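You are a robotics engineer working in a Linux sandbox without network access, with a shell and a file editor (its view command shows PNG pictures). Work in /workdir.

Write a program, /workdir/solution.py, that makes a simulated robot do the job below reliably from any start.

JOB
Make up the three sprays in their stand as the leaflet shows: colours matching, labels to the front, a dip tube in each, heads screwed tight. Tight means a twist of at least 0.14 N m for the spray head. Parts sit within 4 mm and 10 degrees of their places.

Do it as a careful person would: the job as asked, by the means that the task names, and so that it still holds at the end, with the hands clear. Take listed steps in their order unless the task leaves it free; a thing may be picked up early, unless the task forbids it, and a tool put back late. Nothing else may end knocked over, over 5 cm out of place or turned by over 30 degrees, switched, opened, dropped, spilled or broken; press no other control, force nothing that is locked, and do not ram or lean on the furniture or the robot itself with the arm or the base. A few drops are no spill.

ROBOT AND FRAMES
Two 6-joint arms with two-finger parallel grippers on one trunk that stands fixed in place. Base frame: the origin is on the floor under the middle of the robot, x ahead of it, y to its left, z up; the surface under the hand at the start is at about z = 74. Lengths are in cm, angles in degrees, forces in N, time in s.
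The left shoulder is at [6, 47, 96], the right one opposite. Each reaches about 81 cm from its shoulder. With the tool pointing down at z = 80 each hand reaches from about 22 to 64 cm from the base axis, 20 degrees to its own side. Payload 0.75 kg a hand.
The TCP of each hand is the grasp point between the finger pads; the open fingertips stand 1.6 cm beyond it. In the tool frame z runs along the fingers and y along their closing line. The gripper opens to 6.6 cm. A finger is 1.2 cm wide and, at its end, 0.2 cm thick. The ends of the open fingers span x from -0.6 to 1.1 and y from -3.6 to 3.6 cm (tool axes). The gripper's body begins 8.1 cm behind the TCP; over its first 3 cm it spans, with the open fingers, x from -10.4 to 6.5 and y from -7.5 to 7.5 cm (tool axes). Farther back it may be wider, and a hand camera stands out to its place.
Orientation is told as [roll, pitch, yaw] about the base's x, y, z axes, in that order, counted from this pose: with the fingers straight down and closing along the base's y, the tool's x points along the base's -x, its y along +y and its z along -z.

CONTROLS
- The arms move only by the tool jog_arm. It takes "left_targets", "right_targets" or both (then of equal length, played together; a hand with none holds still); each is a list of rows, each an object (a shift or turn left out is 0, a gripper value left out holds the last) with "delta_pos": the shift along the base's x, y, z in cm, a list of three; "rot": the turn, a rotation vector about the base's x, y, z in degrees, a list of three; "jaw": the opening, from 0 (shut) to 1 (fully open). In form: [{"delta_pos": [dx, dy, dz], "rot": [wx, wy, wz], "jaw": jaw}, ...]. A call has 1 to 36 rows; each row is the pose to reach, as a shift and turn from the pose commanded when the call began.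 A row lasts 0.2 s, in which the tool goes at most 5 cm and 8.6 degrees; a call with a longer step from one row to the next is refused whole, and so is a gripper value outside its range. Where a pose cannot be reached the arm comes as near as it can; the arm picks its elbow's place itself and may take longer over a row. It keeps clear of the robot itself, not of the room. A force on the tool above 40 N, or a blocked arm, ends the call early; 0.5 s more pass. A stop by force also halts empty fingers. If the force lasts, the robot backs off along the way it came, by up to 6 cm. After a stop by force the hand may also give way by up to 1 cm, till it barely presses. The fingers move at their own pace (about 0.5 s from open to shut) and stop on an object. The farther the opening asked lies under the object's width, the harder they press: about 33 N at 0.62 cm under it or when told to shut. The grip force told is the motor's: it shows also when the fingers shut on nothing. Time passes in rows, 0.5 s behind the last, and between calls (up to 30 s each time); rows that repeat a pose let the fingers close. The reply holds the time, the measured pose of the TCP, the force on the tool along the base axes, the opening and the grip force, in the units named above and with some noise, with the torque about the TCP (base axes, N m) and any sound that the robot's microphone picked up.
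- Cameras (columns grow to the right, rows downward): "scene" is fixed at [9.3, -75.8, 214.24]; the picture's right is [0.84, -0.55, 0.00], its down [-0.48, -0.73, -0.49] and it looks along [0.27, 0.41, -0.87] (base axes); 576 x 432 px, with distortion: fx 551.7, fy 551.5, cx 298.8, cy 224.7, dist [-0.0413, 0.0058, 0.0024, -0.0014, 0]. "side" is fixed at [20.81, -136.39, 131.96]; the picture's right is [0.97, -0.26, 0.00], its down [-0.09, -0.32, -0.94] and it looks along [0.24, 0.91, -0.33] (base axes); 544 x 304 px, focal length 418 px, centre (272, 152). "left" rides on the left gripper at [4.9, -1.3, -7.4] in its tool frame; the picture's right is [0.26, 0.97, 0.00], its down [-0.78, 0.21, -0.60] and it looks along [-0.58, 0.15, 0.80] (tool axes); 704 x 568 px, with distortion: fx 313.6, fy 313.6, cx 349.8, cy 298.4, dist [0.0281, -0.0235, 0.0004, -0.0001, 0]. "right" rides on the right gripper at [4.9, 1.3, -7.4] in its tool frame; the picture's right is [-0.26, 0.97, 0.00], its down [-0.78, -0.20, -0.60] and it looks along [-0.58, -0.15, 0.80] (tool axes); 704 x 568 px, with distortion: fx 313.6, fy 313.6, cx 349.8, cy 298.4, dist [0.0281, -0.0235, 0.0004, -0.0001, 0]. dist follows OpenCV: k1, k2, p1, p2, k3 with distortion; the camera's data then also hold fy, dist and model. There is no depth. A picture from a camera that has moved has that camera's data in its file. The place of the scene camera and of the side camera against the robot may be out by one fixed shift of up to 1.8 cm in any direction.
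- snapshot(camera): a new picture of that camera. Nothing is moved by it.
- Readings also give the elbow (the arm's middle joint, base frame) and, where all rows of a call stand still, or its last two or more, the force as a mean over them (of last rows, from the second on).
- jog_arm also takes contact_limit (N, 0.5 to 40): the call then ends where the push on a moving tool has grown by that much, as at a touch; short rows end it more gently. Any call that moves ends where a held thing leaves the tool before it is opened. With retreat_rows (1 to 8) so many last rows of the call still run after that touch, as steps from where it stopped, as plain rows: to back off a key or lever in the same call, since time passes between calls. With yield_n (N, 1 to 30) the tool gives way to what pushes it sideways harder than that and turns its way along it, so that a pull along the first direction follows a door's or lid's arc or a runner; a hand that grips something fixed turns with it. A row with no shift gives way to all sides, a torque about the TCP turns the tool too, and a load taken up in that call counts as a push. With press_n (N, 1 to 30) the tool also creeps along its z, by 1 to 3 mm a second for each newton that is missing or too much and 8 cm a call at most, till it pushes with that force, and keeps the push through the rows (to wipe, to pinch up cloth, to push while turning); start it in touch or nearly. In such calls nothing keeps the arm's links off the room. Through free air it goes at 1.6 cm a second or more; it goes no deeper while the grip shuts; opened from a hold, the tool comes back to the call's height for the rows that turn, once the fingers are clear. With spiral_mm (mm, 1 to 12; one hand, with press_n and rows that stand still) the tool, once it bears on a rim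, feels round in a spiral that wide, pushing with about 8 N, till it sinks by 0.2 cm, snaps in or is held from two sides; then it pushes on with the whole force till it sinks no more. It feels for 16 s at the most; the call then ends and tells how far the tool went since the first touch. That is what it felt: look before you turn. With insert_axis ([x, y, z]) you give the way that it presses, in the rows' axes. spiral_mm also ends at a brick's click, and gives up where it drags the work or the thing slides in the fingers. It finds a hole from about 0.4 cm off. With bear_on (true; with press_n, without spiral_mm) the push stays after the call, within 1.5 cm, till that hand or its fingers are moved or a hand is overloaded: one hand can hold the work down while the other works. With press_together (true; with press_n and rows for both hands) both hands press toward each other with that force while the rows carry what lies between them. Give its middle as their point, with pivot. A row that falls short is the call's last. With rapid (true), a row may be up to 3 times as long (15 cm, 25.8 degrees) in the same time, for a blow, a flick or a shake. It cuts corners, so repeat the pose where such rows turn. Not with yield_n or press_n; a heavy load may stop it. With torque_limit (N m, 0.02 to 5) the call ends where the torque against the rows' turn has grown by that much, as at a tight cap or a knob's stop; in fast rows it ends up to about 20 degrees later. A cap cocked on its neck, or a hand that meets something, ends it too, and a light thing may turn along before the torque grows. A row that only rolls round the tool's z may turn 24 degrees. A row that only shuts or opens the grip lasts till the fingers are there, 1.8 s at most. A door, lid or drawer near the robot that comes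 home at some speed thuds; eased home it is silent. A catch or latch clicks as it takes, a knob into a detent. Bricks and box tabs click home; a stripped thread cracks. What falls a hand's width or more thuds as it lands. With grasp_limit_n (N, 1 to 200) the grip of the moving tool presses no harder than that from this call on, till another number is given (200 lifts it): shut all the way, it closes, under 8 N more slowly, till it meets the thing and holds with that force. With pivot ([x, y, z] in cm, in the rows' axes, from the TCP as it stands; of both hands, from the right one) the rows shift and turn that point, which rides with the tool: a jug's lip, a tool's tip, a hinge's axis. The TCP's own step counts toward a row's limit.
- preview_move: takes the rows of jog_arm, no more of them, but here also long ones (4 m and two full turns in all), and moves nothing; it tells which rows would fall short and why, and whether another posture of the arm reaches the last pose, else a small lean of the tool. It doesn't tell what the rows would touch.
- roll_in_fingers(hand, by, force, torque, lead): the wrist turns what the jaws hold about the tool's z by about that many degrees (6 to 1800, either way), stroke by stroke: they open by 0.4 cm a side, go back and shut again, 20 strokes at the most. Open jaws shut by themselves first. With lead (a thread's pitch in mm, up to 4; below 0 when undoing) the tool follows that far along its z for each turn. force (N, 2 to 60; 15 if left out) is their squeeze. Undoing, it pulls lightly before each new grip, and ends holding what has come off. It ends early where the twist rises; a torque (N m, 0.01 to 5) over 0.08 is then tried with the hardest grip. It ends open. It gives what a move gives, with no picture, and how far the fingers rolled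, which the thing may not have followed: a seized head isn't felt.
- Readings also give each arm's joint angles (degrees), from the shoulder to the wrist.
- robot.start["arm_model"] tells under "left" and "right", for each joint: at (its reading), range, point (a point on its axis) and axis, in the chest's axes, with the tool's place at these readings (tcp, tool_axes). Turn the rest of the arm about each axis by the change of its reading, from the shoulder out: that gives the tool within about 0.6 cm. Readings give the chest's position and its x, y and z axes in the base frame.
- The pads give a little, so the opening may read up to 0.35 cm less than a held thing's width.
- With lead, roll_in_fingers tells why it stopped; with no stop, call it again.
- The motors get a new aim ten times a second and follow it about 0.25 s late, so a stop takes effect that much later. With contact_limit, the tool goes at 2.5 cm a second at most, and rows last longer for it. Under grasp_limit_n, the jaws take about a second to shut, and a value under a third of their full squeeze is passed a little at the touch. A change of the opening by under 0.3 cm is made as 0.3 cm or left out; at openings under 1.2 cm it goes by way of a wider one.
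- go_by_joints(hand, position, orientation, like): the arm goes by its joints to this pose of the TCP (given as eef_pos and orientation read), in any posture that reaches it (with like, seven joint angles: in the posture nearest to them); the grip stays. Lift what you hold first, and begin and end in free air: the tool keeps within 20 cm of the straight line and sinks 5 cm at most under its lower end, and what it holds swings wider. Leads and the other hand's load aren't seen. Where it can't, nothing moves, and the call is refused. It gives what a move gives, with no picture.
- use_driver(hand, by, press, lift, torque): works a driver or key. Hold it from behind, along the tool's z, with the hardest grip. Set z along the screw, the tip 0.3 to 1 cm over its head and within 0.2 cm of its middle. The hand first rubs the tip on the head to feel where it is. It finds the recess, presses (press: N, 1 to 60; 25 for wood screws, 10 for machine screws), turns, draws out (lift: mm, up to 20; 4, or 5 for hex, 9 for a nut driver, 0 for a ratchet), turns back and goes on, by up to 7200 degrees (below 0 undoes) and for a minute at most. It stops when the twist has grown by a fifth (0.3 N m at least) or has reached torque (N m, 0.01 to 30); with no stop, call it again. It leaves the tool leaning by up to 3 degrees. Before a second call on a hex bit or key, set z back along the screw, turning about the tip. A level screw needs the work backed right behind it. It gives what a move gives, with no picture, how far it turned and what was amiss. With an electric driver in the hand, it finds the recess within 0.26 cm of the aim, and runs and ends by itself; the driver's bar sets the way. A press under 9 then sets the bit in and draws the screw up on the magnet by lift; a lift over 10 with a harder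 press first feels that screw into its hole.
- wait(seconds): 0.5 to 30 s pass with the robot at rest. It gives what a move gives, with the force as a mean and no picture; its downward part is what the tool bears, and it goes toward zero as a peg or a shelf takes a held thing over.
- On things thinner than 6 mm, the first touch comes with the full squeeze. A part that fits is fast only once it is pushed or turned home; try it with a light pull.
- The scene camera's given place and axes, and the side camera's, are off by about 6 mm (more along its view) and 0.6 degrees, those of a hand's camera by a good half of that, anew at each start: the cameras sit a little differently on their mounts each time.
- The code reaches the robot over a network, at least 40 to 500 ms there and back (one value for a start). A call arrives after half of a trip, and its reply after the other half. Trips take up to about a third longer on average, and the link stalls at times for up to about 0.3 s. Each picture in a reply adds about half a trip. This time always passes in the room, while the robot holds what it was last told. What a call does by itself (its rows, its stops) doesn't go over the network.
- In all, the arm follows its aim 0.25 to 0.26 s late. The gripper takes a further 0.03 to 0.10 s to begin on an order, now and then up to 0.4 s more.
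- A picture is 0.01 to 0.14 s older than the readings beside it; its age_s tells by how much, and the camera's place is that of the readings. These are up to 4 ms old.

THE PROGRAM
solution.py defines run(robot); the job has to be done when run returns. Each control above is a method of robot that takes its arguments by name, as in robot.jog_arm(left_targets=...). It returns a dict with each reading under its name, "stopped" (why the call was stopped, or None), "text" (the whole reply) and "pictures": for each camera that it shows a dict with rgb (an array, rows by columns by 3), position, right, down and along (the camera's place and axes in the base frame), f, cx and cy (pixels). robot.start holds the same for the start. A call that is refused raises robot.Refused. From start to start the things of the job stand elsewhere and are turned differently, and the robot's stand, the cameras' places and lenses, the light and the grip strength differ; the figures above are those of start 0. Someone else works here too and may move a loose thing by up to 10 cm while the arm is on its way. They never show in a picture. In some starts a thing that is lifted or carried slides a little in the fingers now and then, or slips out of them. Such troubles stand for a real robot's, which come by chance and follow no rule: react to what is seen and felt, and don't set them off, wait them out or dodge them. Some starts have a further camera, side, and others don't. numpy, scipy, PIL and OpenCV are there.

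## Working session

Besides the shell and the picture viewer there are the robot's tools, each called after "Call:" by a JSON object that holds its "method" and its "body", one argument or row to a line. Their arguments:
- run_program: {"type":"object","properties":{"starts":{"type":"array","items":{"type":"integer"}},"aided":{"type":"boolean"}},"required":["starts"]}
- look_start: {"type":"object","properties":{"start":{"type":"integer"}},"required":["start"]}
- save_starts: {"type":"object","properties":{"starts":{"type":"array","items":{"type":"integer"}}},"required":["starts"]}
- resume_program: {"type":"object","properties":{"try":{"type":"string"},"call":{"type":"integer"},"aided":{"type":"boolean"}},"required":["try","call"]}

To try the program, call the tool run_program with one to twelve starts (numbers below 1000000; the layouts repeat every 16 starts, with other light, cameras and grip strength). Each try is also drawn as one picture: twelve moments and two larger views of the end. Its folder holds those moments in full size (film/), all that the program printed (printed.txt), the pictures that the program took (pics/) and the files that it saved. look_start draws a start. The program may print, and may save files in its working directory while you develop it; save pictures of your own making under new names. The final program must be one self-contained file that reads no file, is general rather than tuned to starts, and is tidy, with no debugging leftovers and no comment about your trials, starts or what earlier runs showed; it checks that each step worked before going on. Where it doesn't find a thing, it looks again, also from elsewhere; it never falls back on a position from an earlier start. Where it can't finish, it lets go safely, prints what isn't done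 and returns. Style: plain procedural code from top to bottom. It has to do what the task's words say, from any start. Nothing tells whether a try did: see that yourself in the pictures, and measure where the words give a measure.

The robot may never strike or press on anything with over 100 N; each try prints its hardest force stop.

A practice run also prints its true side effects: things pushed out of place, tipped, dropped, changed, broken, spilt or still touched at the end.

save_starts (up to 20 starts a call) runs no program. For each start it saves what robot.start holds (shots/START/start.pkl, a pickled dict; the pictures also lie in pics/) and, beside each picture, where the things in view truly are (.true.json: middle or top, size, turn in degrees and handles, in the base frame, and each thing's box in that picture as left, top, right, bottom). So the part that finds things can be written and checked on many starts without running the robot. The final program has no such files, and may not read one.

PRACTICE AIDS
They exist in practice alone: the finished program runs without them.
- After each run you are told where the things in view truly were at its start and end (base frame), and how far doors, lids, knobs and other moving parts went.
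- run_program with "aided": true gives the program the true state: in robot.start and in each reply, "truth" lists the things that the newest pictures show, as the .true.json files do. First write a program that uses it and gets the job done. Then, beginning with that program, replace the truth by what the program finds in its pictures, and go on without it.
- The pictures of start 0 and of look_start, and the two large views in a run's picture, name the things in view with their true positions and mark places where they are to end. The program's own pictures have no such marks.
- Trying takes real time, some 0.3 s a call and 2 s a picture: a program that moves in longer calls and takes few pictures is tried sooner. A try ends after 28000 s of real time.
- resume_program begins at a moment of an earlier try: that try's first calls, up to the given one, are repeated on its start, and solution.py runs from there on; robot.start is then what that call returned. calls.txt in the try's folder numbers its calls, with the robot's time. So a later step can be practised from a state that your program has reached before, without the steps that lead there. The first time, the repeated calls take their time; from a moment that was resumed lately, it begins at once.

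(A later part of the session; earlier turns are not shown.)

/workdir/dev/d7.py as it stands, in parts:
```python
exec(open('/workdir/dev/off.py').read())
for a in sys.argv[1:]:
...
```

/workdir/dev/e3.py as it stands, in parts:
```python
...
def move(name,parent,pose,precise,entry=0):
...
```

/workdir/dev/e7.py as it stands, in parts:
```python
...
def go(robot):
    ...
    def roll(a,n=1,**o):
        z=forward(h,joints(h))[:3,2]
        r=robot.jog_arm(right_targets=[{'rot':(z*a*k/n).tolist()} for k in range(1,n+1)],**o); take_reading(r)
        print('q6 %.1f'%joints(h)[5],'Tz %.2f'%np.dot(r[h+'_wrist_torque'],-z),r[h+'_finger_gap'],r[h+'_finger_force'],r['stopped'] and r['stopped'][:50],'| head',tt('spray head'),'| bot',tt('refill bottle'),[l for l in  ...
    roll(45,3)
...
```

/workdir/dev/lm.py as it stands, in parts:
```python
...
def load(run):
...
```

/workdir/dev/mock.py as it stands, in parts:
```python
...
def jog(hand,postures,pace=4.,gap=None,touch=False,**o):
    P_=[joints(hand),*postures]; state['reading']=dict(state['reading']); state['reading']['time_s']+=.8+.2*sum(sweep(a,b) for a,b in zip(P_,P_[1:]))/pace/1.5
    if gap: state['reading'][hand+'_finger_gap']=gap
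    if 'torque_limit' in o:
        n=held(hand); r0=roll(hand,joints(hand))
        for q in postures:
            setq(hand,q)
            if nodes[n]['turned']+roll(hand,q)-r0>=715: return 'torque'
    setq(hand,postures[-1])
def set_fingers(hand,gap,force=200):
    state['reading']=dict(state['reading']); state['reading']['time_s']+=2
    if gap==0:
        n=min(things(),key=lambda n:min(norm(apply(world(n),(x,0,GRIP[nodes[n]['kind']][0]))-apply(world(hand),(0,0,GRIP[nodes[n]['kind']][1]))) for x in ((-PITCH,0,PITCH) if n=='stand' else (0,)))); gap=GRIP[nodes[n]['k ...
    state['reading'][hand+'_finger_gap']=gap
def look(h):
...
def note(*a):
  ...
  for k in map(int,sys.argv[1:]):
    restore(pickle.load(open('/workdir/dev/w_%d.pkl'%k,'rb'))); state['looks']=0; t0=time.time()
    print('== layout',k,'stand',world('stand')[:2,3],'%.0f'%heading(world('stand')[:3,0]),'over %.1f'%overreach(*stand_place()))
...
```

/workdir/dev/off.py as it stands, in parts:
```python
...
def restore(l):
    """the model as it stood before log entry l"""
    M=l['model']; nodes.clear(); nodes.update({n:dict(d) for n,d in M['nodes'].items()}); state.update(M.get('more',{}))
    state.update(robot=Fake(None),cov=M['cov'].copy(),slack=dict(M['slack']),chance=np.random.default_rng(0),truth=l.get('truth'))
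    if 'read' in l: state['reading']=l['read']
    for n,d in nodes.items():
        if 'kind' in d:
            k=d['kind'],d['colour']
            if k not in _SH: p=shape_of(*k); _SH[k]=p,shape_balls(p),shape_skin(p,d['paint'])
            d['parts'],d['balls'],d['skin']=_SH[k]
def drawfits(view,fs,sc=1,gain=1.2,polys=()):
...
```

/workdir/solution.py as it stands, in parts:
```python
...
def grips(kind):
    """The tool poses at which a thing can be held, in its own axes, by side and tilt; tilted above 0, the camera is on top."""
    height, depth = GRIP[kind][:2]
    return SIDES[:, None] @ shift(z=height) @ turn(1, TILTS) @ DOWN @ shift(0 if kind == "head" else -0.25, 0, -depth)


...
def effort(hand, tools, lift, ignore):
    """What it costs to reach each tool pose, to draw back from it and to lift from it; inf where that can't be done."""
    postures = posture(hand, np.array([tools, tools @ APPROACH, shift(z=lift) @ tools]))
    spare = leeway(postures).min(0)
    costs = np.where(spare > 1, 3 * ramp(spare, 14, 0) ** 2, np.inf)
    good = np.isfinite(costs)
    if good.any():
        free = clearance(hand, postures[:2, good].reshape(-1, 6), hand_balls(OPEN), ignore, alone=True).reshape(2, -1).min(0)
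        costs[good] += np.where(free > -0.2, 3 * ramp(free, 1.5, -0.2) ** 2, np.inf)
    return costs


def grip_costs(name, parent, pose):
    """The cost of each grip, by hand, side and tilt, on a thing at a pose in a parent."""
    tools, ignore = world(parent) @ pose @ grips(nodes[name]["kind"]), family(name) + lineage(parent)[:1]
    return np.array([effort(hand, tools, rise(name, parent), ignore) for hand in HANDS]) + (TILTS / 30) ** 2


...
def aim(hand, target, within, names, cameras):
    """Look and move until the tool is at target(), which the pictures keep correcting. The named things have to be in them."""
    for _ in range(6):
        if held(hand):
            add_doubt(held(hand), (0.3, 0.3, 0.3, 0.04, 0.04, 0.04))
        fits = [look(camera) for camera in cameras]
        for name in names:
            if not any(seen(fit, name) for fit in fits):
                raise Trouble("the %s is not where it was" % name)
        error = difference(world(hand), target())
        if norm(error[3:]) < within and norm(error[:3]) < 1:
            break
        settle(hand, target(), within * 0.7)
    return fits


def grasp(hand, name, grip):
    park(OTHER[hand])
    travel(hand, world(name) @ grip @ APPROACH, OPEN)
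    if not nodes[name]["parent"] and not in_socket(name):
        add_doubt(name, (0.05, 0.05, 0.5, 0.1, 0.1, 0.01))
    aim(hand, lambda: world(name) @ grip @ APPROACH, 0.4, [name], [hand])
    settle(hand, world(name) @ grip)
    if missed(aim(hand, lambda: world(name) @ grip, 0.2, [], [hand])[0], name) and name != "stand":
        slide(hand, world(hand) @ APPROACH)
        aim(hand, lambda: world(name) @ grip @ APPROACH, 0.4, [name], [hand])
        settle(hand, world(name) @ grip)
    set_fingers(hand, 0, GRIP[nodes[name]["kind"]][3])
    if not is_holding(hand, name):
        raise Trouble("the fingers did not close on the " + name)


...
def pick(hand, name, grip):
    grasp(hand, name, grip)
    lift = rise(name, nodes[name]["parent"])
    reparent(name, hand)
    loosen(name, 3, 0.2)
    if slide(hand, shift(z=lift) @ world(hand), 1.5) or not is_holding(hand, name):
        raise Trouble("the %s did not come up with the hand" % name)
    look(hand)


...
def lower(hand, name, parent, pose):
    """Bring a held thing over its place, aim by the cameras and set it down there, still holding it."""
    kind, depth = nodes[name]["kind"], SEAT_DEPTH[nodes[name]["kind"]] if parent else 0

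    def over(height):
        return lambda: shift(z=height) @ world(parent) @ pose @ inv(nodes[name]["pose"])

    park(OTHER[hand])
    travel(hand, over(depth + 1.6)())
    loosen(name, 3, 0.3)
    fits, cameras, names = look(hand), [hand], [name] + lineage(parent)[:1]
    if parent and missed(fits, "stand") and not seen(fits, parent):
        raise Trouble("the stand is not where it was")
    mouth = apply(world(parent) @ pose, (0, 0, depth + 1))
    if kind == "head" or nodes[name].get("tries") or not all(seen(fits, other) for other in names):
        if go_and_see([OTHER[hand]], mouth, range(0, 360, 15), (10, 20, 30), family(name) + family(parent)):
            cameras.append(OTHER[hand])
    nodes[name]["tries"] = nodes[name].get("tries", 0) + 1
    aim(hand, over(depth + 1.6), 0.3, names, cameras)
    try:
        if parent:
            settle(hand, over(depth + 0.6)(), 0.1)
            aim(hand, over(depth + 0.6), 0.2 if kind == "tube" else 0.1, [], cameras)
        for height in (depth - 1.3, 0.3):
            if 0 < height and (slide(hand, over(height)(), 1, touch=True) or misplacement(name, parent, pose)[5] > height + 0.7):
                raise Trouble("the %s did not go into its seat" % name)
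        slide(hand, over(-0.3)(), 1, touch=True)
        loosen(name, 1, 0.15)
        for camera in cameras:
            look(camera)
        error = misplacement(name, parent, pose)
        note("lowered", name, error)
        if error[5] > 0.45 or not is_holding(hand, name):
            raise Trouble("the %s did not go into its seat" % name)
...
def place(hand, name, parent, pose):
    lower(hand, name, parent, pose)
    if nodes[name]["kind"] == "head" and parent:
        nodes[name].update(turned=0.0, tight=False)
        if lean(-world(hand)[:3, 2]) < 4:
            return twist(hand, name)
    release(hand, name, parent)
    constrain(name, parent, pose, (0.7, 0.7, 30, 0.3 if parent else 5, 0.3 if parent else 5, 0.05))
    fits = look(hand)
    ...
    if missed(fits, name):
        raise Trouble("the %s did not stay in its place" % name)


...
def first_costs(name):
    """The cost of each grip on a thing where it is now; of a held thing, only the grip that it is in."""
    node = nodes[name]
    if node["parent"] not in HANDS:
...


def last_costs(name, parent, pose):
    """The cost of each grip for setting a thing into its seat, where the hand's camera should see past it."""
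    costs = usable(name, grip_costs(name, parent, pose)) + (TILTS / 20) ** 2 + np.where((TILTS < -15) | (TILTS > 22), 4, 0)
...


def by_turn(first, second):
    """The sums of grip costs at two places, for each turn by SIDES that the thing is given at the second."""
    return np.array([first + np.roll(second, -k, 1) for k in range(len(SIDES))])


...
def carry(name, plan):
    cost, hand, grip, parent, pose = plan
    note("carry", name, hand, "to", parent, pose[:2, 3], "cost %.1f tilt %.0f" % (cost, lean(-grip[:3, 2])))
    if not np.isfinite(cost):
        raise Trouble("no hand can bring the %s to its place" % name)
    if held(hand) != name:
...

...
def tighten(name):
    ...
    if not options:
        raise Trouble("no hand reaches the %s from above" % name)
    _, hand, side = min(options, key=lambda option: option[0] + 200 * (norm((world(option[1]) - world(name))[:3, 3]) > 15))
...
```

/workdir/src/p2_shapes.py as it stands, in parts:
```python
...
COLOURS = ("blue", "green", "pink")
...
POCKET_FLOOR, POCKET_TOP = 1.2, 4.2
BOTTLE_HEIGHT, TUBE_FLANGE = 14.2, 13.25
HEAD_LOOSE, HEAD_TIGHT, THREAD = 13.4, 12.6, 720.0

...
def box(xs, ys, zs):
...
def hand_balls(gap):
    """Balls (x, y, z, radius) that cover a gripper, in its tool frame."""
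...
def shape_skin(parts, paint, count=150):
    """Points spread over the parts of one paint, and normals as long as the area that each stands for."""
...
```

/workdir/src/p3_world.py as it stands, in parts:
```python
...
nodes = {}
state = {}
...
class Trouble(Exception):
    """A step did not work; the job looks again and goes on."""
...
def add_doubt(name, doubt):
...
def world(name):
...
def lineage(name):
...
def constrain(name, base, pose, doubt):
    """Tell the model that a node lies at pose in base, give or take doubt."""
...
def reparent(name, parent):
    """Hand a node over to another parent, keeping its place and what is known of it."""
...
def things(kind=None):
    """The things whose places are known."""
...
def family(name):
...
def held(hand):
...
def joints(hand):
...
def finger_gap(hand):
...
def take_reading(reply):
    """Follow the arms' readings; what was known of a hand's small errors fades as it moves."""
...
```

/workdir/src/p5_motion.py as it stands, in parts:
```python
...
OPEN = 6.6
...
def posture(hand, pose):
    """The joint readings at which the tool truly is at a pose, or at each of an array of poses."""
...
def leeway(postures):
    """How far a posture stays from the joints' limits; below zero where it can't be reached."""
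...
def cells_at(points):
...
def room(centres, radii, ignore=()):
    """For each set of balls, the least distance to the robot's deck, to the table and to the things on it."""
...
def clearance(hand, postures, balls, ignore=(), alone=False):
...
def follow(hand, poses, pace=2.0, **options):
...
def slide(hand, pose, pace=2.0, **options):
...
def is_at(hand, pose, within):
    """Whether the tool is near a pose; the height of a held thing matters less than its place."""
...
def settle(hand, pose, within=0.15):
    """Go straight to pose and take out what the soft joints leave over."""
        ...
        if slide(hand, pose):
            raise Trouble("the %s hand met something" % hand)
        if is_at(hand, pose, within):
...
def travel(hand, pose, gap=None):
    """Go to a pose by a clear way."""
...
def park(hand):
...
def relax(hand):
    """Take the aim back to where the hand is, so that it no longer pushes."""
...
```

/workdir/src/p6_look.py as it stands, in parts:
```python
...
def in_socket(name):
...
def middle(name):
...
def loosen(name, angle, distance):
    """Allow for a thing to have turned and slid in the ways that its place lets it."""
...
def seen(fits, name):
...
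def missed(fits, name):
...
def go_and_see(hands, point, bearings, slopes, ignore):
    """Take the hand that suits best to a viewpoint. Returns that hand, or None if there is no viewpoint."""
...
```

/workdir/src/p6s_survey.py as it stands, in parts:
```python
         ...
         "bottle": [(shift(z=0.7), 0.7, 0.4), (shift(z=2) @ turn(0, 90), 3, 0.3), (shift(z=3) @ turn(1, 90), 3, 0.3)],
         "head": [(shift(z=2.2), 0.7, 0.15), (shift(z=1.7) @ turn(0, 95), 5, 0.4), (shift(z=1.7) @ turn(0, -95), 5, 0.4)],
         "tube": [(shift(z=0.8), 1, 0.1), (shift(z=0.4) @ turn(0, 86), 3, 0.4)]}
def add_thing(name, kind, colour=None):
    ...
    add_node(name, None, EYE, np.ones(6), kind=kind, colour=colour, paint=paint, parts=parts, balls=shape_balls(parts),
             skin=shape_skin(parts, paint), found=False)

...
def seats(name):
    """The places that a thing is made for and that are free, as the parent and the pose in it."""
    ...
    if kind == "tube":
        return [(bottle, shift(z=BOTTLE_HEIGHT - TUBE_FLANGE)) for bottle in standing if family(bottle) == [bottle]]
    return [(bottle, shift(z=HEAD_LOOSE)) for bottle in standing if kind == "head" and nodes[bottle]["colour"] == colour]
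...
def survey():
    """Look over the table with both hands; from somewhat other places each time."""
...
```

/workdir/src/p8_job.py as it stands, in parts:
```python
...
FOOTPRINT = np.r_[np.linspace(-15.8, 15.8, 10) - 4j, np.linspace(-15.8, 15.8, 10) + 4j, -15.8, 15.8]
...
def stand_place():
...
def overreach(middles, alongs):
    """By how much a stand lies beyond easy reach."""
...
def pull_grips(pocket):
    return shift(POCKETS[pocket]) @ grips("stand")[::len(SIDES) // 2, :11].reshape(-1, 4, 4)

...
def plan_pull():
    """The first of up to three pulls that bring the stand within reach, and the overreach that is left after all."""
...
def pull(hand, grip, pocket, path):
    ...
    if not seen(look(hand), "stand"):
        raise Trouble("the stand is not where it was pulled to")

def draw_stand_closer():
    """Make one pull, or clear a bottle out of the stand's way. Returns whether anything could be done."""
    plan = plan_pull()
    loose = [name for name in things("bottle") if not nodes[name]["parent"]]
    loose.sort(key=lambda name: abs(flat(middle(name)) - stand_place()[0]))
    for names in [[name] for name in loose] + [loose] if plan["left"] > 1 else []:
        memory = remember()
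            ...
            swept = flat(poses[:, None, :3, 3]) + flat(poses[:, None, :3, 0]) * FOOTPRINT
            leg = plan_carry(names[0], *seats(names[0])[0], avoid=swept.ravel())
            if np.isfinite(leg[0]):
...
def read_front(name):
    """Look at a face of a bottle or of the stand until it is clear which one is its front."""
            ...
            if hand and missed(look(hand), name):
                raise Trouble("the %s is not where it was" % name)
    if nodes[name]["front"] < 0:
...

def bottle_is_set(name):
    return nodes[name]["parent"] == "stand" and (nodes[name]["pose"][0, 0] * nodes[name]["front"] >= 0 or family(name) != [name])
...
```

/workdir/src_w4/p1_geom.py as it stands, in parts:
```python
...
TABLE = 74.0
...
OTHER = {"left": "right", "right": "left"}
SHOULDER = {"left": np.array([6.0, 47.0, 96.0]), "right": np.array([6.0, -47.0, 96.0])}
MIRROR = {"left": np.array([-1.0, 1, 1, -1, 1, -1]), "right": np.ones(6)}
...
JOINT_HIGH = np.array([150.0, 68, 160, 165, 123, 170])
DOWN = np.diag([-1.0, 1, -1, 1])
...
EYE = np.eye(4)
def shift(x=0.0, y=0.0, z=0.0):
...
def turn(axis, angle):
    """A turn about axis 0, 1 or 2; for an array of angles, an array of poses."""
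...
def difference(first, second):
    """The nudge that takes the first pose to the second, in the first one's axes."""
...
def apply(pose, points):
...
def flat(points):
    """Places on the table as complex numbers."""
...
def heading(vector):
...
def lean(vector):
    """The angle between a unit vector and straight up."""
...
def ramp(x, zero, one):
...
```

View /workdir/m.png

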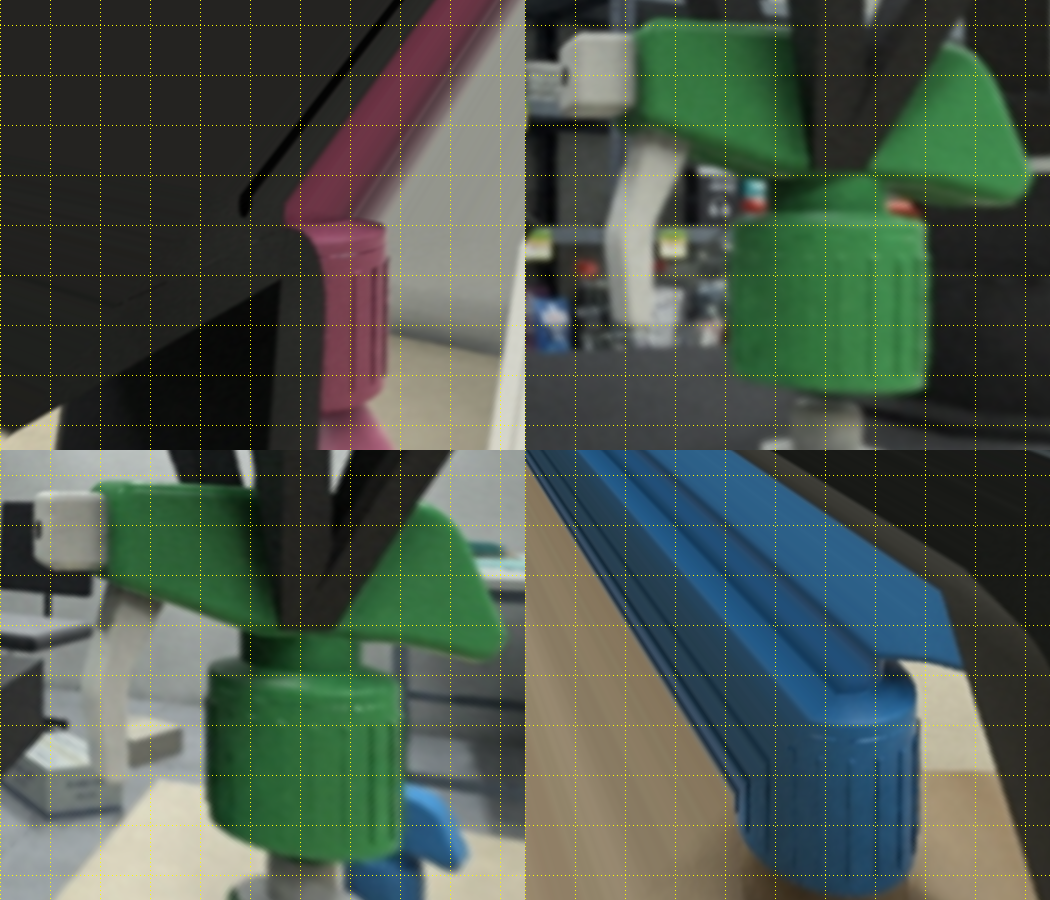

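```bash
cd /workdir; cat > src/p7_handle.py <<'E'
# ---------------------------------------------------------------- picking and placing

TILTS = np.array([0, 8, -8, 15, -15, 22, -22, 30, -30, 45, -45, 60, -60, 75, -75, 90, -90])
BEARINGS = np.arange(0, 360, 15)
SIDES = turn(2, BEARINGS)
APPROACH = shift(z=-4.0)
# The holds on things: the height on the thing, how far beyond the TCP that lies, the thing's width there, the opening
# to come with, the squeeze, and from which sides and at which tilts the hand may come.
HOLDS = {"stand": dict(height=3.1, depth=0.6, width=4.9, gap=OPEN, force=200, fits=True),
         "bottle": dict(height=13.25, depth=0.7, width=2.58, gap=OPEN, force=25, fits=True),
         "tube": dict(height=14 + abs(TILTS) / 500, depth=1.25, width=1.18, gap=OPEN, force=18, fits=abs(TILTS) <= 60),
         "head": dict(height=5.0, depth=0.6, width=2.3, gap=OPEN, force=200, fits=BEARINGS[:, None] % 180 == 0),
         "collar": dict(height=1.3, depth=0.7, width=3.44, gap=4.9, force=25, fits=(BEARINGS[:, None] % 180 == 90) & (abs(TILTS) >= 60))}
# How high a thing has to rise to come clear of its seat, and of where it stands at first.
SEAT_DEPTH = {"bottle": POCKET_TOP - POCKET_FLOOR, "tube": TUBE_FLANGE, "head": BOTTLE_HEIGHT + 0.2 - HEAD_LOOSE}
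FIRST_RISE = {"bottle": 4.5, "tube": 7.0, "head": 4.5}


def is_lying(name):
    return lean(world(name)[:3, 2]) > 45


def hold_on(name):
    """The hold that suits a thing; a head that lies on its side is taken by its collar."""
    node = nodes[name]
    by_collar = node["kind"] == "head" and (abs(node["pose"][1, 0]) > 0.7 if node["parent"] in HANDS else is_lying(name))
    return HOLDS["collar" if by_collar else node["kind"]]


def grips(name):
    """The tool poses at which a thing can be held, in its own axes, by side and tilt; tilted above 0, the camera is on top."""
    hold = hold_on(name)
    tilted = turn(1, TILTS)
    tilted[:, 2, 3] = hold["height"]
    return SIDES[:, None] @ tilted @ DOWN @ shift(0 if hold is HOLDS["head"] else -0.25, 0, -hold["depth"])


def rise(name, parent):
    kind = nodes[name]["kind"]
    return SEAT_DEPTH[kind] + 1.6 if parent else FIRST_RISE[kind]


def effort(hand, tools, lift, ignore):
    """What it costs to reach each tool pose, to draw back from it and to lift from it; inf where that can't be done."""
    postures = posture(hand, np.array([tools, tools @ APPROACH, shift(z=lift) @ tools]))
    spare = leeway(postures).min(0)
    costs = np.where(spare > 1, 3 * ramp(spare, 14, 0) ** 2, np.inf)
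    good = np.isfinite(costs)
    if good.any():
        free = clearance(hand, postures[:2, good].reshape(-1, 6), hand_balls(OPEN), ignore, alone=True).reshape(2, -1).min(0)
        costs[good] += np.where(free > -0.2, 3 * ramp(free, 1.5, -0.2) ** 2, np.inf)
    return costs


def grip_costs(name, parent, pose):
    """The cost of each grip, by hand, side and tilt, on a thing at a pose in a parent."""
    tools, ignore = world(parent) @ pose @ grips(name), family(name) + lineage(parent)[:1]
    return np.array([effort(hand, tools, rise(name, parent), ignore) for hand in HANDS]) + (TILTS / 30) ** 2


def is_holding(hand, name):
    return -0.55 < finger_gap(hand) - hold_on(name)["width"] < 0.45


def aim(hand, target, within, names, cameras):
    """Look and move until the tool is at target(), which the pictures keep correcting. The named things have to be in them."""
    for _ in range(4):
        if held(hand):
            add_doubt(held(hand), (0.3, 0.3, 0.3, 0.04, 0.04, 0.04))
        fits = [look(camera) for camera in cameras]
        for name in names:
            if not any(seen(fit, name) for fit in fits):
                raise Trouble("the %s is not where it was" % name)
        if is_at(hand, target(), within):
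            break
        settle(hand, target(), within * 0.7)
    return fits


def grasp(hand, name, grip):
    hold, near = hold_on(name), 0.18 if nodes[name]["kind"] == "tube" else 0.28
    park(OTHER[hand])
    travel(hand, world(name) @ grip @ APPROACH, hold["gap"])
    if not nodes[name]["parent"] and not in_socket(name):
        loosen(name, 0.5, 0.1)
    aim(hand, lambda: world(name) @ grip @ APPROACH, hold["gap"] / 2 - hold["width"] / 2 - 0.3, [], [hand]) if False else None
    for _ in range(2):
        aim(hand, lambda: world(name) @ grip @ APPROACH, min(0.7, (hold["gap"] - hold["width"]) / 4), [name], [hand])
        settle(hand, world(name) @ grip, 0.7 * near)
        if not missed(aim(hand, lambda: world(name) @ grip, near, [], [hand])[0], name) or name == "stand" or _:
            break
        slide(hand, world(hand) @ APPROACH)
    set_fingers(hand, 0, hold["force"])
    if not is_holding(hand, name):
        note("gap", finger_gap(hand), difference(world(name) @ grip, world(hand)))
        raise Trouble("the fingers did not close on the " + name)


def pick(hand, name, grip):
    grasp(hand, name, grip)
    lift = rise(name, nodes[name]["parent"])
    reparent(name, hand)
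    loosen(name, 3, 0.2)
    if slide(hand, shift(z=lift) @ world(hand), 1.5) or not is_holding(hand, name):
        raise Trouble("the %s did not come up with the hand" % name)
    look(hand)


def release(hand, name, parent):
    relax(hand)
    set_fingers(hand, hold_on(name)["gap"])
    reparent(name, parent)
    add_doubt(name, (1, 1, 2, 0.15, 0.15, 0.15))
    if slide(hand, world(hand) @ APPROACH):
        raise Trouble("the %s hand met something" % hand)


def misplacement(name, parent, pose):
    return difference(world(parent) @ pose, world(name))


def lower(hand, name, parent, pose):
    """Bring a held thing over its place, aim by the cameras and set it down there, still holding it."""
    kind, depth = nodes[name]["kind"], SEAT_DEPTH[nodes[name]["kind"]] if parent else 0

    def over(height):
        return lambda: shift(z=height) @ world(parent) @ pose @ inv(nodes[name]["pose"])

    park(OTHER[hand])
    travel(hand, over(depth + 1.6)())
    loosen(name, 3, 0.3)
    fits, cameras, names = look(hand), [hand], [name] + lineage(parent)[:1]
    if parent and missed(fits, "stand") and not seen(fits, parent):
        raise Trouble("the stand is not where it was")
    mouth = apply(world(parent) @ pose, (0, 0, depth + 1))
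    if kind == "head" or nodes[name].get("tries") or not all(seen(fits, other) for other in names):
        if go_and_see([OTHER[hand]], mouth, BEARINGS, (10, 20, 30), family(name) + family(parent)):
            cameras.append(OTHER[hand])
    nodes[name]["tries"] = nodes[name].get("tries", 0) + 1
    aim(hand, over(depth + 1.6), 0.5, names, cameras)
    try:
        if parent:
            near = 0.3 if kind == "tube" else 0.16
            settle(hand, over(depth + 0.6)(), 0.7 * near)
            aim(hand, over(depth + 0.6), near, [], cameras)
        for height in (depth - 1.3, 0.3):
            if 0 < height and (slide(hand, over(height)(), 1, touch=True) or misplacement(name, parent, pose)[5] > height + 0.7):
                raise Trouble("the %s did not go into its seat" % name)
        slide(hand, over(-0.7 if kind == "bottle" else -0.3)(), 1, touch=True)
        loosen(name, 1, 0.15)
        for camera in cameras:
            look(camera)
        error = misplacement(name, parent, pose)
        note("lowered", name, error)
        if error[5] > 0.45 or not is_holding(hand, name):
            raise Trouble("the %s did not go into its seat" % name)
    except Trouble:
        if is_holding(hand, name):
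            slide(hand, shift(z=depth + 1.6 - misplacement(name, parent, pose)[5]) @ world(hand), 1.5)
        raise
    nodes[name]["tries"] = 0


def place(hand, name, parent, pose):
    lower(hand, name, parent, pose)
    if nodes[name]["kind"] == "head" and parent and lean(-world(hand)[:3, 2]) < 4:
        return twist(hand, name)
    release(hand, name, parent)
    add_doubt(name, (2, 2, 0, 0.3, 0.3, 0.3))
    constrain(name, parent, pose, (0.5, 0.5, 30, 0.2 if parent else 5, 0.2 if parent else 5, 0.05))
    fits = look(hand)
    note("placed", name, misplacement(name, parent, pose))
    if missed(fits, name):
        raise Trouble("the %s did not stay in its place" % name)


def free_spots(name):
    """Places on the bare table where a thing can stand with room round it, as parent and pose."""
    spots = box(range(24, 56, 4), range(-46, 44, 4), [TABLE])
    spots = spots[state["free"][cells_at(spots)] > 4.5]
    columns = spots[:, None] + box([0], [0], (2, 7, 12))
    return [(None, shift(*spot)) for spot in spots[room(columns, 0, family(name) + [TABLE]) > 6.5]]


def first_costs(name):
    """The cost of each grip on a thing where it is now; of a held thing, only the grip that it is in."""
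    node = nodes[name]
    if node["parent"] not in HANDS:
        costs = grip_costs(name, node["parent"], node["pose"]) + np.where(hold_on(name)["fits"], 0, np.inf)
        return costs + state["chance"].uniform(0, min(state["surveys"] - 1, 3), costs.shape)
    likeness_of_grips = np.trace((node["pose"] @ grips(name))[..., :3, :3], axis1=-2, axis2=-1)
    costs = np.full((2, *likeness_of_grips.shape), np.inf)
    costs[HANDS.index(node["parent"])].flat[likeness_of_grips.argmax()] = 0
    return costs


def last_costs(name, parent, pose):
    """The cost of each grip for setting a thing into its seat, where the hand's camera should see past it."""
    costs = grip_costs(name, parent, pose) + (TILTS / 20) ** 2 + np.where((TILTS < -15) | (TILTS > 22), 4, 0)
    return costs + (nodes[name]["kind"] == "head") * 3 * (TILTS != 0)


def by_turn(first, second):
    """The sums of grip costs at two places, for each turn by SIDES that the thing is given at the second."""
    return np.array([first + np.roll(second, -k, 1) for k in range(len(SIDES))])


def best_leg(name, options):
    """The cheapest of options (costs by turn, parent, pose) as a leg: cost, hand, grip, parent and pose."""
    costs, parent, pose = min(options, key=lambda option: option[0].min(), default=(np.full((1, 1, 1, 1), np.inf), None, EYE))
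    turned, hand, side, tilt = np.unravel_index(costs.argmin(), costs.shape)
    return costs.min(), HANDS[hand], grips(name)[side, tilt], parent, pose @ SIDES[turned]


def plan_carry(name, parent, pose):
    """The best next leg of a thing's way to its seat: straight there, or to a stop where it can be gripped anew."""
    kind, first, last = nodes[name]["kind"], first_costs(name), last_costs(name, parent, pose)
    options = [(by_turn(first, last)[:None if kind == "tube" else 1], parent, pose)]
    if options[0][0].min() > 7:
        last = last.min(1, keepdims=True) if kind == "tube" else last + np.where(hold_on(name)["fits"], 0, np.inf)
        stops = [seat for seat in seats(name) if seat[0] != parent] if kind == "tube" else free_spots(name)
        for stop, at_stop in [(parent, pose)] if hold_on(name) is HOLDS["collar"] else stops:
            spot, between = (world(stop) @ at_stop)[:3, 3], (last_costs if stop else grip_costs)(name, stop, at_stop)
            onward = np.minimum(by_turn(last, between).min((1, 2, 3)), 7 if is_lying(name) else np.inf)
            way = abs(flat(spot - world(name)[:3, 3])) + abs(flat(spot - (world(parent) @ pose)[:3, 3]))
            options.append((by_turn(first, between) + onward[:, None, None, None] + 4 + way / 30, stop, at_stop))
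    return best_leg(name, options)


def plan_aside(name, keep_off):
    """The best leg that stands a thing on the table, well away from some places."""
    first, options = first_costs(name), []
    for _, spot in free_spots(name):
        apart, way = abs(keep_off - flat(spot[:3, 3])).min(), abs(flat(spot[:3, 3] - middle(name)))
        if apart > 6:
            options.append((by_turn(first, grip_costs(name, None, spot)) + 3 * ramp(apart, 10, 6) + way / 15, None, spot))
    return best_leg(name, options)


def carry(name, leg):
    cost, hand, grip, parent, pose = leg
    note("carry", name, hand, "to", parent, pose[:2, 3], "cost %.1f tilt %.0f" % (cost, lean(-grip[:3, 2])))
    if not np.isfinite(cost):
        raise Trouble("no hand can bring the %s to its place" % name)
    if held(hand) != name:
        pick(hand, name, grip)
    place(hand, name, parent, pose)


# ---------------------------------------------------------------- screwing

LAST_TURN = 45.0
# A head ends turned on its bottle as it began, and screwing takes the bottle round by its play in the pocket.
HEAD_START = shift(z=HEAD_LOOSE) @ turn(2, 4)


def wrist_room(hand, postures, way=1):
    """How far the wrist can still turn the way that screws a head down, or with way -1 the other way."""
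    return JOINT_HIGH[5] - 8 - way * postures[5] * MIRROR[hand][5]


def stroke(hand, name, angle, pace, torque):
    """Turn a held head clockwise about its own axis, pressing lightly. Returns whether it resists with that torque."""
    axis, before = shift(*world(name)[:3, 3]), wrist_room(hand, joints(hand))
    poses = [shift(z=-0.3 - part * (HEAD_LOOSE - HEAD_TIGHT) / THREAD) @ axis @ turn(2, -part) @ inv(axis) @ world(hand)
             for part in np.linspace(0, angle, 2 + int(abs(angle) / 10))]
    stop = follow(hand, np.array(poses), pace, touch=True, torque_limit=torque)
    nodes[name]["turned"] += before - wrist_room(hand, joints(hand))
    note("stroke", name, "%.0f" % nodes[name]["turned"], "z %.2f" % world(name)[2, 3], state["reading"][hand + "_wrist_torque"][2], stop and stop[:70])
    return "torque" in (stop or "") or state["reading"][hand + "_wrist_torque"][2] > torque


def screw_strokes(hand, name):
    """Turn a held head as far as the wrist goes, and slowly over the last of its thread. Returns whether it resists."""
    node, spare = nodes[name], wrist_room(hand, joints(hand))
    if node["way"] < 0:
        stroke(hand, name, -min(wrist_room(hand, joints(hand), -1), node["turned"] + LAST_TURN), 2.0, 1.5)
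        return False
    left = THREAD - node["turned"]
    if left > LAST_TURN + 5 and stroke(hand, name, max(min(spare, left - LAST_TURN), 1), 2.0, 0.3):
        return True
    return spare > left + 35 and stroke(hand, name, min(wrist_room(hand, joints(hand)), 2 * LAST_TURN), 0.3, 0.3)


def head_error(name):
    """By how many degrees a head on its bottle is turned from its place."""
    return abs(heading((inv(world("stand")) @ world(name))[:3, 0]))


def twist(hand, name):
    """Screw a held head on, let go of it and see how far it has got. One that jams or ends askew is undone, once."""
    node, bottle = nodes[name], nodes[name]["colour"] + " bottle"
    before = node["turned"]
    try:
        park(OTHER[hand])
        resists = screw_strokes(hand, name)
    finally:
        release(hand, name, bottle)
    if resists:
        # The wrist's reading runs ahead of a head that resists.
        node["pose"] = node["pose"] @ turn(2, 15)
        add_doubt(name, (0, 0, 10, 0, 0, 0))
    height = HEAD_LOOSE - (HEAD_LOOSE - HEAD_TIGHT) * ramp(node["turned"], 0, THREAD)
    add_doubt(bottle, (0.3, 0.3, 3, 0.05, 0.05, 0.01))
    constrain(name, bottle, shift(z=height) @ turn(2, heading(node["pose"][:3, 0])), (1, 1, 30, 0.05, 0.05, 0.3))
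    askew = resists and seen(look(hand), name) and head_error(name) > 9
    node["tight"] = resists and (node["turned"] > THREAD - LAST_TURN or node["pose"][2, 3] < HEAD_TIGHT + 0.1)
    jammed = resists and not node["tight"] and node["turned"] - before < 30 or node["turned"] > 2 * THREAD
    if resists: note("placed", name, misplacement(name, "stand", seats(bottle)[0][1] @ shift(z=HEAD_TIGHT)), node["tight"], askew, jammed)
    if (node["tight"] and askew or jammed) and not node["undone"]:
        node.update(way=-1, undone=True, tight=False, turned=min(node["turned"], THREAD + 20))
    elif jammed:
        raise Trouble("the %s does not screw down" % name)
    if node["way"] < 0 and node["turned"] < 10 - LAST_TURN:
        node.update(way=1, turned=0.0)


def tighten(name):
    """Take a new hold on a head, from above and with the wrist turned far back, and turn it on."""
    options = [(wrist_room(hand, posture(hand, world(name) @ grip), nodes[name]["way"]) - 200 * (abs(flat(world(hand)[:3, 3] - middle(name))) > 10), hand, grip)
               for hand in HANDS for grip in grips(name)[BEARINGS % 180 == 0, 0] if leeway(posture(hand, world(name) @ grip @ APPROACH)) > 0]
    if not options:
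        raise Trouble("no hand reaches the %s from above" % name)
    _, hand, grip = max(options, key=lambda option: option[0])
    grasp(hand, name, grip)
    reparent(name, hand)
    twist(hand, name)


E
python3 - <<'E'
def sub(f,a,b,n=1):
    s=open(f).read(); assert s.count(a)>=1,(f,a); open(f,'w').write(s.replace(a,b) if n==0 else s.replace(a,b,n))
f='/workdir/src/p7_handle.py'
s=open(f).read(); i=s.index('    aim(hand, lambda: world(name) @ grip @ APPROACH, hold["gap"] / 2'); j=s.index('    set_fingers(hand, 0, hold')
open(f,'w').write(s[:i]+'''    for second_try in (False, True):
        aim(hand, lambda: world(name) @ grip @ APPROACH, min(0.7, (hold["gap"] - hold["width"]) / 4), [name], [hand])
        settle(hand, world(name) @ grip, 0.7 * near)
        if second_try or not missed(aim(hand, lambda: world(name) @ grip, near, [], [hand])[0], name) or name == "stand":
            break
        slide(hand, world(hand) @ APPROACH)
'''+s[j:])
f='/workdir/src/p6s_survey.py'
sub(f,'''"head": [(shift(z=2.2), 0.7, 0.15), (shift(z=1.7) @ turn(0, 95), 5, 0.4), (shift(z=1.7) @ turn(0, -95), 5, 0.4)],''',
'''"head": [(shift(z=2.2), 0.7, 0.15), (shift(z=0.3), 1, 0.4)] + [(shift(z=1.8) @ turn(0, side), 5, 0.4) for side in (95, -95)],''')
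sub(f,'''skin=shape_skin(parts, paint), found=False)''','''skin=shape_skin(parts, paint), found=False, tries=0, turned=0.0, way=1, tight=False, undone=False)''')
f='/workdir/src/p7_handle.py'
sub(f,'nodes[name].get("tries") or','nodes[name]["tries"] or')
sub(f,'nodes[name]["tries"] = nodes[name].get("tries", 0) + 1','nodes[name]["tries"] += 1')
sub(f,'''    reparent(name, hand)
    loosen(name, 3, 0.2)
''','''    reparent(name, hand)
    nodes[name].update(turned=0.0, way=1, tight=False)
    loosen(name, 3, 0.2)
''')
f='/workdir/src/p8_job.py'
sub(f,'grips("stand")[::len(SIDES) // 2, :11]','grips("stand")[BEARINGS % 180 == 0, :11]')
sub(f,'''            leg = plan_carry(names[0], *seats(names[0])[0], avoid=swept.ravel())''','''            leg = plan_aside(names[0], swept.ravel())''')
sub(f,'''    plan = plan_pull()
''','''    plan = plan_pull()
    if in_hand():
        return plan["path"] is not None and set_aside(in_hand()[0])
''')
s=open(f).read(); i=s.index('def bottle_is_set(')
open(f,'w').write(s[:i]+'''def in_hand():
    return [held(hand) for hand in HANDS if held(hand)]


def set_aside(name):
    """Stand a held thing on the table. Returns whether there was a place for it."""
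    leg = plan_aside(name, stand_place()[0] + stand_place()[1] * FOOTPRINT)
    if np.isfinite(leg[0]):
        carry(name, leg)
    return np.isfinite(leg[0])


def bottle_is_set(name):
    return name in things() and nodes[name]["parent"] == "stand" and (nodes[name]["pose"][0, 0] * nodes[name]["front"] >= 0 or has_tube(name))


def has_tube(bottle):
    return any(nodes[name]["parent"] == bottle for name in things("tube"))


def head_is_set(name):
    """Whether a head is on its thread, or sits on its bottle turned as it has to be when the screwing begins."""
    node = nodes[name]
    return node["parent"] == node["colour"] + " bottle" and (node["turned"] != 0 or abs(difference(HEAD_START, node["pose"])[2]) < 5)


def open_moves():
    """The things that may be put into a seat now, with these seats: bottles, then tubes, then heads, from the right."""
    bottles = sorted(things("bottle"), key=lambda name: -norm(apply(world("stand"), seats(name)[0][1][:3, 3]) - SHOULDER["left"]))
    moves = [(name, *seats(name)[0]) for name in bottles if not bottle_is_set(name)]
    for k, bottle in enumerate(bottles):
        if not moves and not has_tube(bottle):
            moves = [(name, bottle, TUBE_SEAT) for name in things("tube") if nodes[name]["parent"] not in bottles[:k]]
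    heads = [(nodes[bottle]["colour"] + " head", bottle, HEAD_START) for bottle in bottles]
    return moves or [move for move in heads if not (head_is_set(move[0]) and nodes[move[0]]["tight"])]


def next_step():
    """Do the next thing that the job needs. Returns False when nothing is left."""
    lost = [name for name in nodes if "kind" in nodes[name] and name not in things()]
    if lost:
        raise Trouble("the %s is not to be seen" % lost[0])
    read_front("stand")
    moves = open_moves()
    if not moves:
        return False
    if overreach(*stand_place()) > 2 and draw_stand_closer():
        return True
    moves = [move for move in moves if move[0] in in_hand() or not in_hand()]
    if not moves:
        return set_aside(in_hand()[0])
    name = moves[0][0]
    if nodes[name]["kind"] == "bottle":
        read_front(name)
    if nodes[name]["kind"] == "head" and head_is_set(name):
        tighten(name)
    else:
        legs = {move[0]: plan_carry(*move) for move in moves[:3 if nodes[name]["kind"] == "tube" else 1]}
        carry(*min(legs.items(), key=lambda item: item[1][0]))
    return True


def get_clear():
    """After trouble: keep what is still held, forget what has slipped, and draw the empty hands back."""
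    take_reading(state["robot"].wait(seconds=0.5))
    for hand in HANDS:
        if held(hand) and not is_holding(hand, held(hand)):
            nodes[held(hand)].update(found=False, parent=None)
        if not held(hand) and finger_gap(hand) < 6:
            set_fingers(hand, OPEN)
        if not held(hand) and world(hand)[2, 3] < 98 and leeway(posture(hand, world(hand) @ APPROACH)) > 0:
            slide(hand, world(hand) @ APPROACH)


def not_done():
    faults = []
    for colour in COLOURS:
        bottle, head = colour + " bottle", colour + " head"
        if not bottle_is_set(bottle):
            faults.append("the %s is not in its pocket with its label to the front" % bottle)
        if not has_tube(bottle):
            faults.append("the %s has no dip tube" % bottle)
        if head not in things() or not head_is_set(head) or not nodes[head]["tight"]:
            faults.append("the %s is not screwed tight" % head)
        elif head_error(head) > 10:
            faults.append("the %s is turned from its place" % head)
    return faults


def work(robot):
    add_thing("stand", "stand")
    for k, colour in enumerate(COLOURS):
        add_thing(colour + " bottle", "bottle", colour)
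        add_thing(colour + " head", "head", colour)
        add_thing("dip tube %d" % (k + 1), "tube")
    troubles = (Trouble, robot.Refused, np.linalg.LinAlgError)
    steps = 0
    for _ in range(12):
        try:
            get_clear()
            survey()
            before = steps
            while steps < 80 and next_step():
                steps += 1
            if steps == before:
                break
        except troubles as trouble:
            note("TROUBLE", trouble)
    for hand in HANDS:
        try:
            if held(hand):
                set_aside(held(hand))
            park(hand)
        except troubles as trouble:
            note("TROUBLE", trouble)
    faults = not_done()
    print("Not done: " + "; ".join(faults) + "." if faults else "The three sprays are made up.")


''')
sub('/workdir/src/p2_shapes.py','HEAD_LOOSE, HEAD_TIGHT, THREAD =','TUBE_SEAT = shift(z=BOTTLE_HEIGHT - TUBE_FLANGE)\nHEAD_LOOSE, HEAD_TIGHT, THREAD =')
sub('/workdir/src/p6s_survey.py','shift(z=BOTTLE_HEIGHT - TUBE_FLANGE)','TUBE_SEAT')
f='/workdir/dev/mock.py'
sub(f,'''n=held(hand); r0=roll(hand,joints(hand))''','''n=held(hand); r0=wrist_room(hand,joints(hand))''')
sub(f,'''nodes[n]['turned']+roll(hand,q)-r0>=715''','''nodes[n]['way']>0 and nodes[n]['turned']-wrist_room(hand,q)+r0>=735''')
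s=open(f).read(); i=s.index('        n=min(things()'); j=s.index('    state[\'reading\'][hand+\'_finger_gap\']=gap\ndef look')
open(f,'w').write(s[:i]+'''        n=sys._getframe(1).f_locals['name']; gap=hold_on(n)['width']\n'''+s[j:])
sub('/workdir/dev/off.py',"            k=d['kind'],d['colour']\n","            k=d['kind'],d['colour']\n            for q,v in dict(tries=0,turned=0.,way=1,tight=False,undone=False).items(): d.setdefault(q,v)\n")
sub(f,"state['looks']=0;","state['looks']=0; state['surveys']=1;")
E
python3 dev/d7.py 016_start44 016_start45 016_start46 016_start47; python3 dev/mock.py 0 4 6 12 2>&1 | cut -c1-150
```

```text
016_start44 10 10.2 overreach 13.0
016_start45 10 10.0 overreach 10.2
016_start46 10 10.4 overreach 16.4
016_start47 10 10.2 overreach 9.1
== layout 0 stand [ 45.27 -13.24] -89 over 6.7
  t33 pull right 0 7 [ 45.27 -13.24] to [ 38.95 -11.53] yaw -58 cost 5.3 left 0.0 tilt 22
  t51 carry pink bottle left to None [ 28. -14.] cost 7.7 tilt 30
  t80 carry pink bottle right to stand [11.2  0. ] cost 0.0 tilt 0
  t111 carry green bottle left to None [ 28. -14.] cost 7.9 tilt 30
  t141 carry green bottle right to stand [0. 0.] cost 0.0 tilt 0
  t172 carry blue bottle left to stand [-11.2   0. ] cost 0.1 tilt 0
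  t203 carry dip tube 3 left to blue bottle [0. 0.] cost 7.1 tilt 15
  t233 carry dip tube 3 right to pink bottle [0. 0.] cost 0.3 tilt 8
  t267 carry dip tube 2 left to blue bottle [0. 0.] cost 7.0 tilt 15
  t301 carry dip tube 2 right to green bottle [0. 0.] cost 0.3 tilt 8
  t335 carry dip tube 1 left to blue bottle [0. 0.] cost 1.3 tilt 15
  t368 carry pink head right to pink bottle [0. 0.] cost 0.5 tilt 0
  t471 carry green head right to green bottle [0. 0.] cost 0.0 tilt 0
  t572 carry blue head right to blue bottle [0. 0.] cost 0.0 tilt 0
  done t676 looks 138 cpu 19 over 0.0
== layout 4 stand [54.12  9.29] 11 over 29.6
  t37 pull left 0 6 [54.12  9.29] to [46.34  4.5 ] yaw 23 cost 59.2 left 10.2 tilt 8
  t59 pull right 0 9 [46.34  4.5 ] to [45.66 -5.63] yaw 61 cost 45.8 left 5.6 tilt 15
  t86 pull right 2 7 [45.66 -5.63] to [41.05 -1.05] yaw 92 cost 40.0 left 5.6 tilt 30
  t104 pull right 1 5 [41.05 -1.05] to [35.39 -6.71] yaw 92 cost 28.0 left 5.6 tilt 15
  t126 carry blue bottle left to None [48. -2.] cost 8.1 tilt 22
  t156 carry blue bottle right to stand [-11.2   0. ] cost 1.1 tilt 15
  t190 carry green bottle left to stand [0. 0.] cost 1.2 tilt 15
  t222 carry pink bottle left to stand [11.2  0. ] cost 0.0 tilt 0
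  t248 carry dip tube 3 left to pink bottle [0. 0.] cost 9.7 tilt 8
  t277 carry dip tube 3 right to blue bottle [0. 0.] cost 2.5 tilt 22
  t313 carry dip tube 1 left to green bottle [0. 0.] cost 8.2 tilt 30
  t347 carry dip tube 2 left to pink bottle [0. 0.] cost 0.3 tilt 8
  t376 carry blue head right to blue bottle [0. 0.] cost 0.5 tilt 0
  t466 carry green head right to green bottle [0. 0.] cost 0.5 tilt 0
  t565 carry pink head right to pink bottle [0. 0.] cost 4.1 tilt 15
  done t666 looks 132 cpu 39 over 5.6
== layout 6 stand [44.28 -7.94] -93 over 10.1
  t38 carry blue bottle right to None [ 52. -34.] cost 17.0 tilt 75
  t64 pull right 1 8 [44.26 -7.97] to [ 30.74 -11.59] yaw -93 cost 6.6 left 0.0 tilt 8
  t85 carry pink bottle left to None [44. -2.] cost 7.0 tilt 15
  t114 carry pink bottle right to stand [11.2  0. ] cost 0.3 tilt 8
  t148 carry green bottle left to stand [0. 0.] cost 2.6 tilt 22
  t181 carry blue bottle right to stand [-11.2   0. ] cost 0.0 tilt 0
  t213 carry dip tube 3 left to blue bottle [0. 0.] cost 6.7 tilt 8
  t247 carry dip tube 3 right to pink bottle [0. 0.] cost 0.3 tilt 8
  t284 carry dip tube 2 left to blue bottle [0. 0.] cost 6.6 tilt 8
  t317 carry dip tube 2 right to green bottle [0. 0.] cost 0.3 tilt 8
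  t353 carry dip tube 1 left to blue bottle [0. 0.] cost 0.8 tilt 8
  t387 carry pink head right to pink bottle [0. 0.] cost 0.4 tilt 0
  t502 carry green head right to green bottle [0. 0.] cost 0.0 tilt 0
  t612 carry blue head right to blue bottle [0. 0.] cost 0.1 tilt 0
  done t727 looks 144 cpu 19 over 0.0
== layout 12 stand [47.6 -7. ] -94 over 13.0
  t42 pull right 1 8 [47.6 -7. ] to [33.6 -7. ] yaw -94 cost 12.5 left 0.0 tilt 15
  t62 pull right 1 4 [33.6 -7. ] to [ 28.4 -10. ] yaw -94 cost 5.2 left 0.0 tilt 8
  t83 carry pink bottle left to None [40. -2.] cost 6.2 tilt 15
  t112 carry pink bottle right to stand [11.2  0. ] cost 0.1 tilt 0
  t147 carry green bottle left to stand [0. 0.] cost 1.2 tilt 15
  t178 carry blue bottle left to stand [-11.2   0. ] cost 0.0 tilt 0
  t204 carry dip tube 1 left to blue bottle [0. 0.] cost 6.7 tilt 8
  t234 carry dip tube 1 right to pink bottle [0. 0.] cost 0.5 tilt 8
  t271 carry dip tube 3 left to blue bottle [0. 0.] cost 6.5 tilt 8
  t304 carry dip tube 3 right to green bottle [0. 0.] cost 0.5 tilt 8
  t339 carry dip tube 2 left to blue bottle [0. 0.] cost 0.3 tilt 8
  t372 carry pink head right to pink bottle [0. 0.] cost 0.5 tilt 0
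  t486 carry green head right to green bottle [0. 0.] cost 0.0 tilt 0
  t594 carry blue head right to blue bottle [0. 0.] cost 0.0 tilt 0
  done t708 looks 141 cpu 17 over 0.0
```

```bash
cd /workdir; cat > dev/_t.py <<'E'
exec(open('/workdir/dev/mock.py').read())
ims=[]
for k in (4,6,3,5,9,10):
    restore(pickle.load(open('/workdir/dev/w_%d.pkl'%k,'rb'))); state['looks']=0; state['surveys']=1
    S=4; im=np.zeros((70,150,3),np.uint8); im[state['free']>0]=(200,200,170); im[state['heights']>0]=(150,110,70); im[state['heights']>1]=(255,255,255)
    im=cv2.resize(im,None,fx=S,fy=S,interpolation=cv2.INTER_NEAREST)
    px=lambda p:(int((p[1]+90.5)*S),int((p[0]-14.5)*S))
    for n in things():
        for b in apply(world(n),nodes[n]['balls'][:,:3]): cv2.circle(im,px(b),2,{'blue':(0,90,255),'green':(0,160,0),'pink':(255,80,160),'grey':(90,90,110),'white':(255,255,255)}[nodes[n]['paint']],-1)
    for i in range(6):
        if not(overreach(*stand_place())>2 and draw_stand_closer()): break
        cv2.polylines(im,[np.array([px(p) for p in apply(world('stand'),[(-15.8,-4,0),(15.8,-4,0),(15.8,4,0),(-15.8,4,0)])])],True,(255,0,0))
    for r in (53.5,): cv2.circle(im,px((6,-47)),int(r*S),(0,0,0))
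    cv2.circle(im,px((6,47)),int(56*S),(0,0,0)); ims.append(im[::-1,::-1])
cv2.imwrite('/workdir/m.png',np.vstack([np.hstack(ims[k:k+2]) for k in (0,2,4)])[...,::-1])
E
python3 dev/_t.py
```

```text
  t37 pull left 0 6 [54.12  9.29] to [46.34  4.5 ] yaw 23 cost 59.2 left 10.2 tilt 8
  t59 pull right 0 9 [46.34  4.5 ] to [45.66 -5.63] yaw 61 cost 45.8 left 5.6 tilt 15
  t86 pull right 2 7 [45.66 -5.63] to [41.05 -1.05] yaw 92 cost 40.0 left 5.6 tilt 30
  t104 pull right 1 5 [41.05 -1.05] to [35.39 -6.71] yaw 92 cost 28.0 left 5.6 tilt 15
  t38 carry blue bottle right to None [ 52. -34.] cost 17.0 tilt 75
  t64 pull right 1 8 [44.26 -7.97] to [ 30.74 -11.59] yaw -93 cost 6.6 left 0.0 tilt 8
  t35 pull right 1 11 [50.47 -2.94] to [ 33.15 -12.94] yaw -87 cost 10.3 left 0.0 tilt 30
  t38 pull right 1 9 [48.45 -3.87] to [ 34.59 -11.87] yaw -82 cost 8.6 left 0.0 tilt 30
  t32 pull right 0 4 [ 42.94 -25.16] to [ 43.36 -22.33] yaw 167 cost 34.5 left 6.0 tilt 8
  t49 carry blue bottle left to None [32. 14.] cost 1.3 tilt 8
  t78 pull right 1 6 [ 43.36 -22.33] to [ 40.77 -12.67] yaw 167 cost 29.3 left 6.0 tilt 0
  t47 pull right 2 5 [50.06 -0.87] to [51.54 -8.66] yaw -82 cost 19.6 left 1.1 tilt 22
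  t64 pull left 0 10 [51.54 -8.66] to [41.57 -8.87] yaw -36 cost 11.6 left 1.1 tilt 22
```

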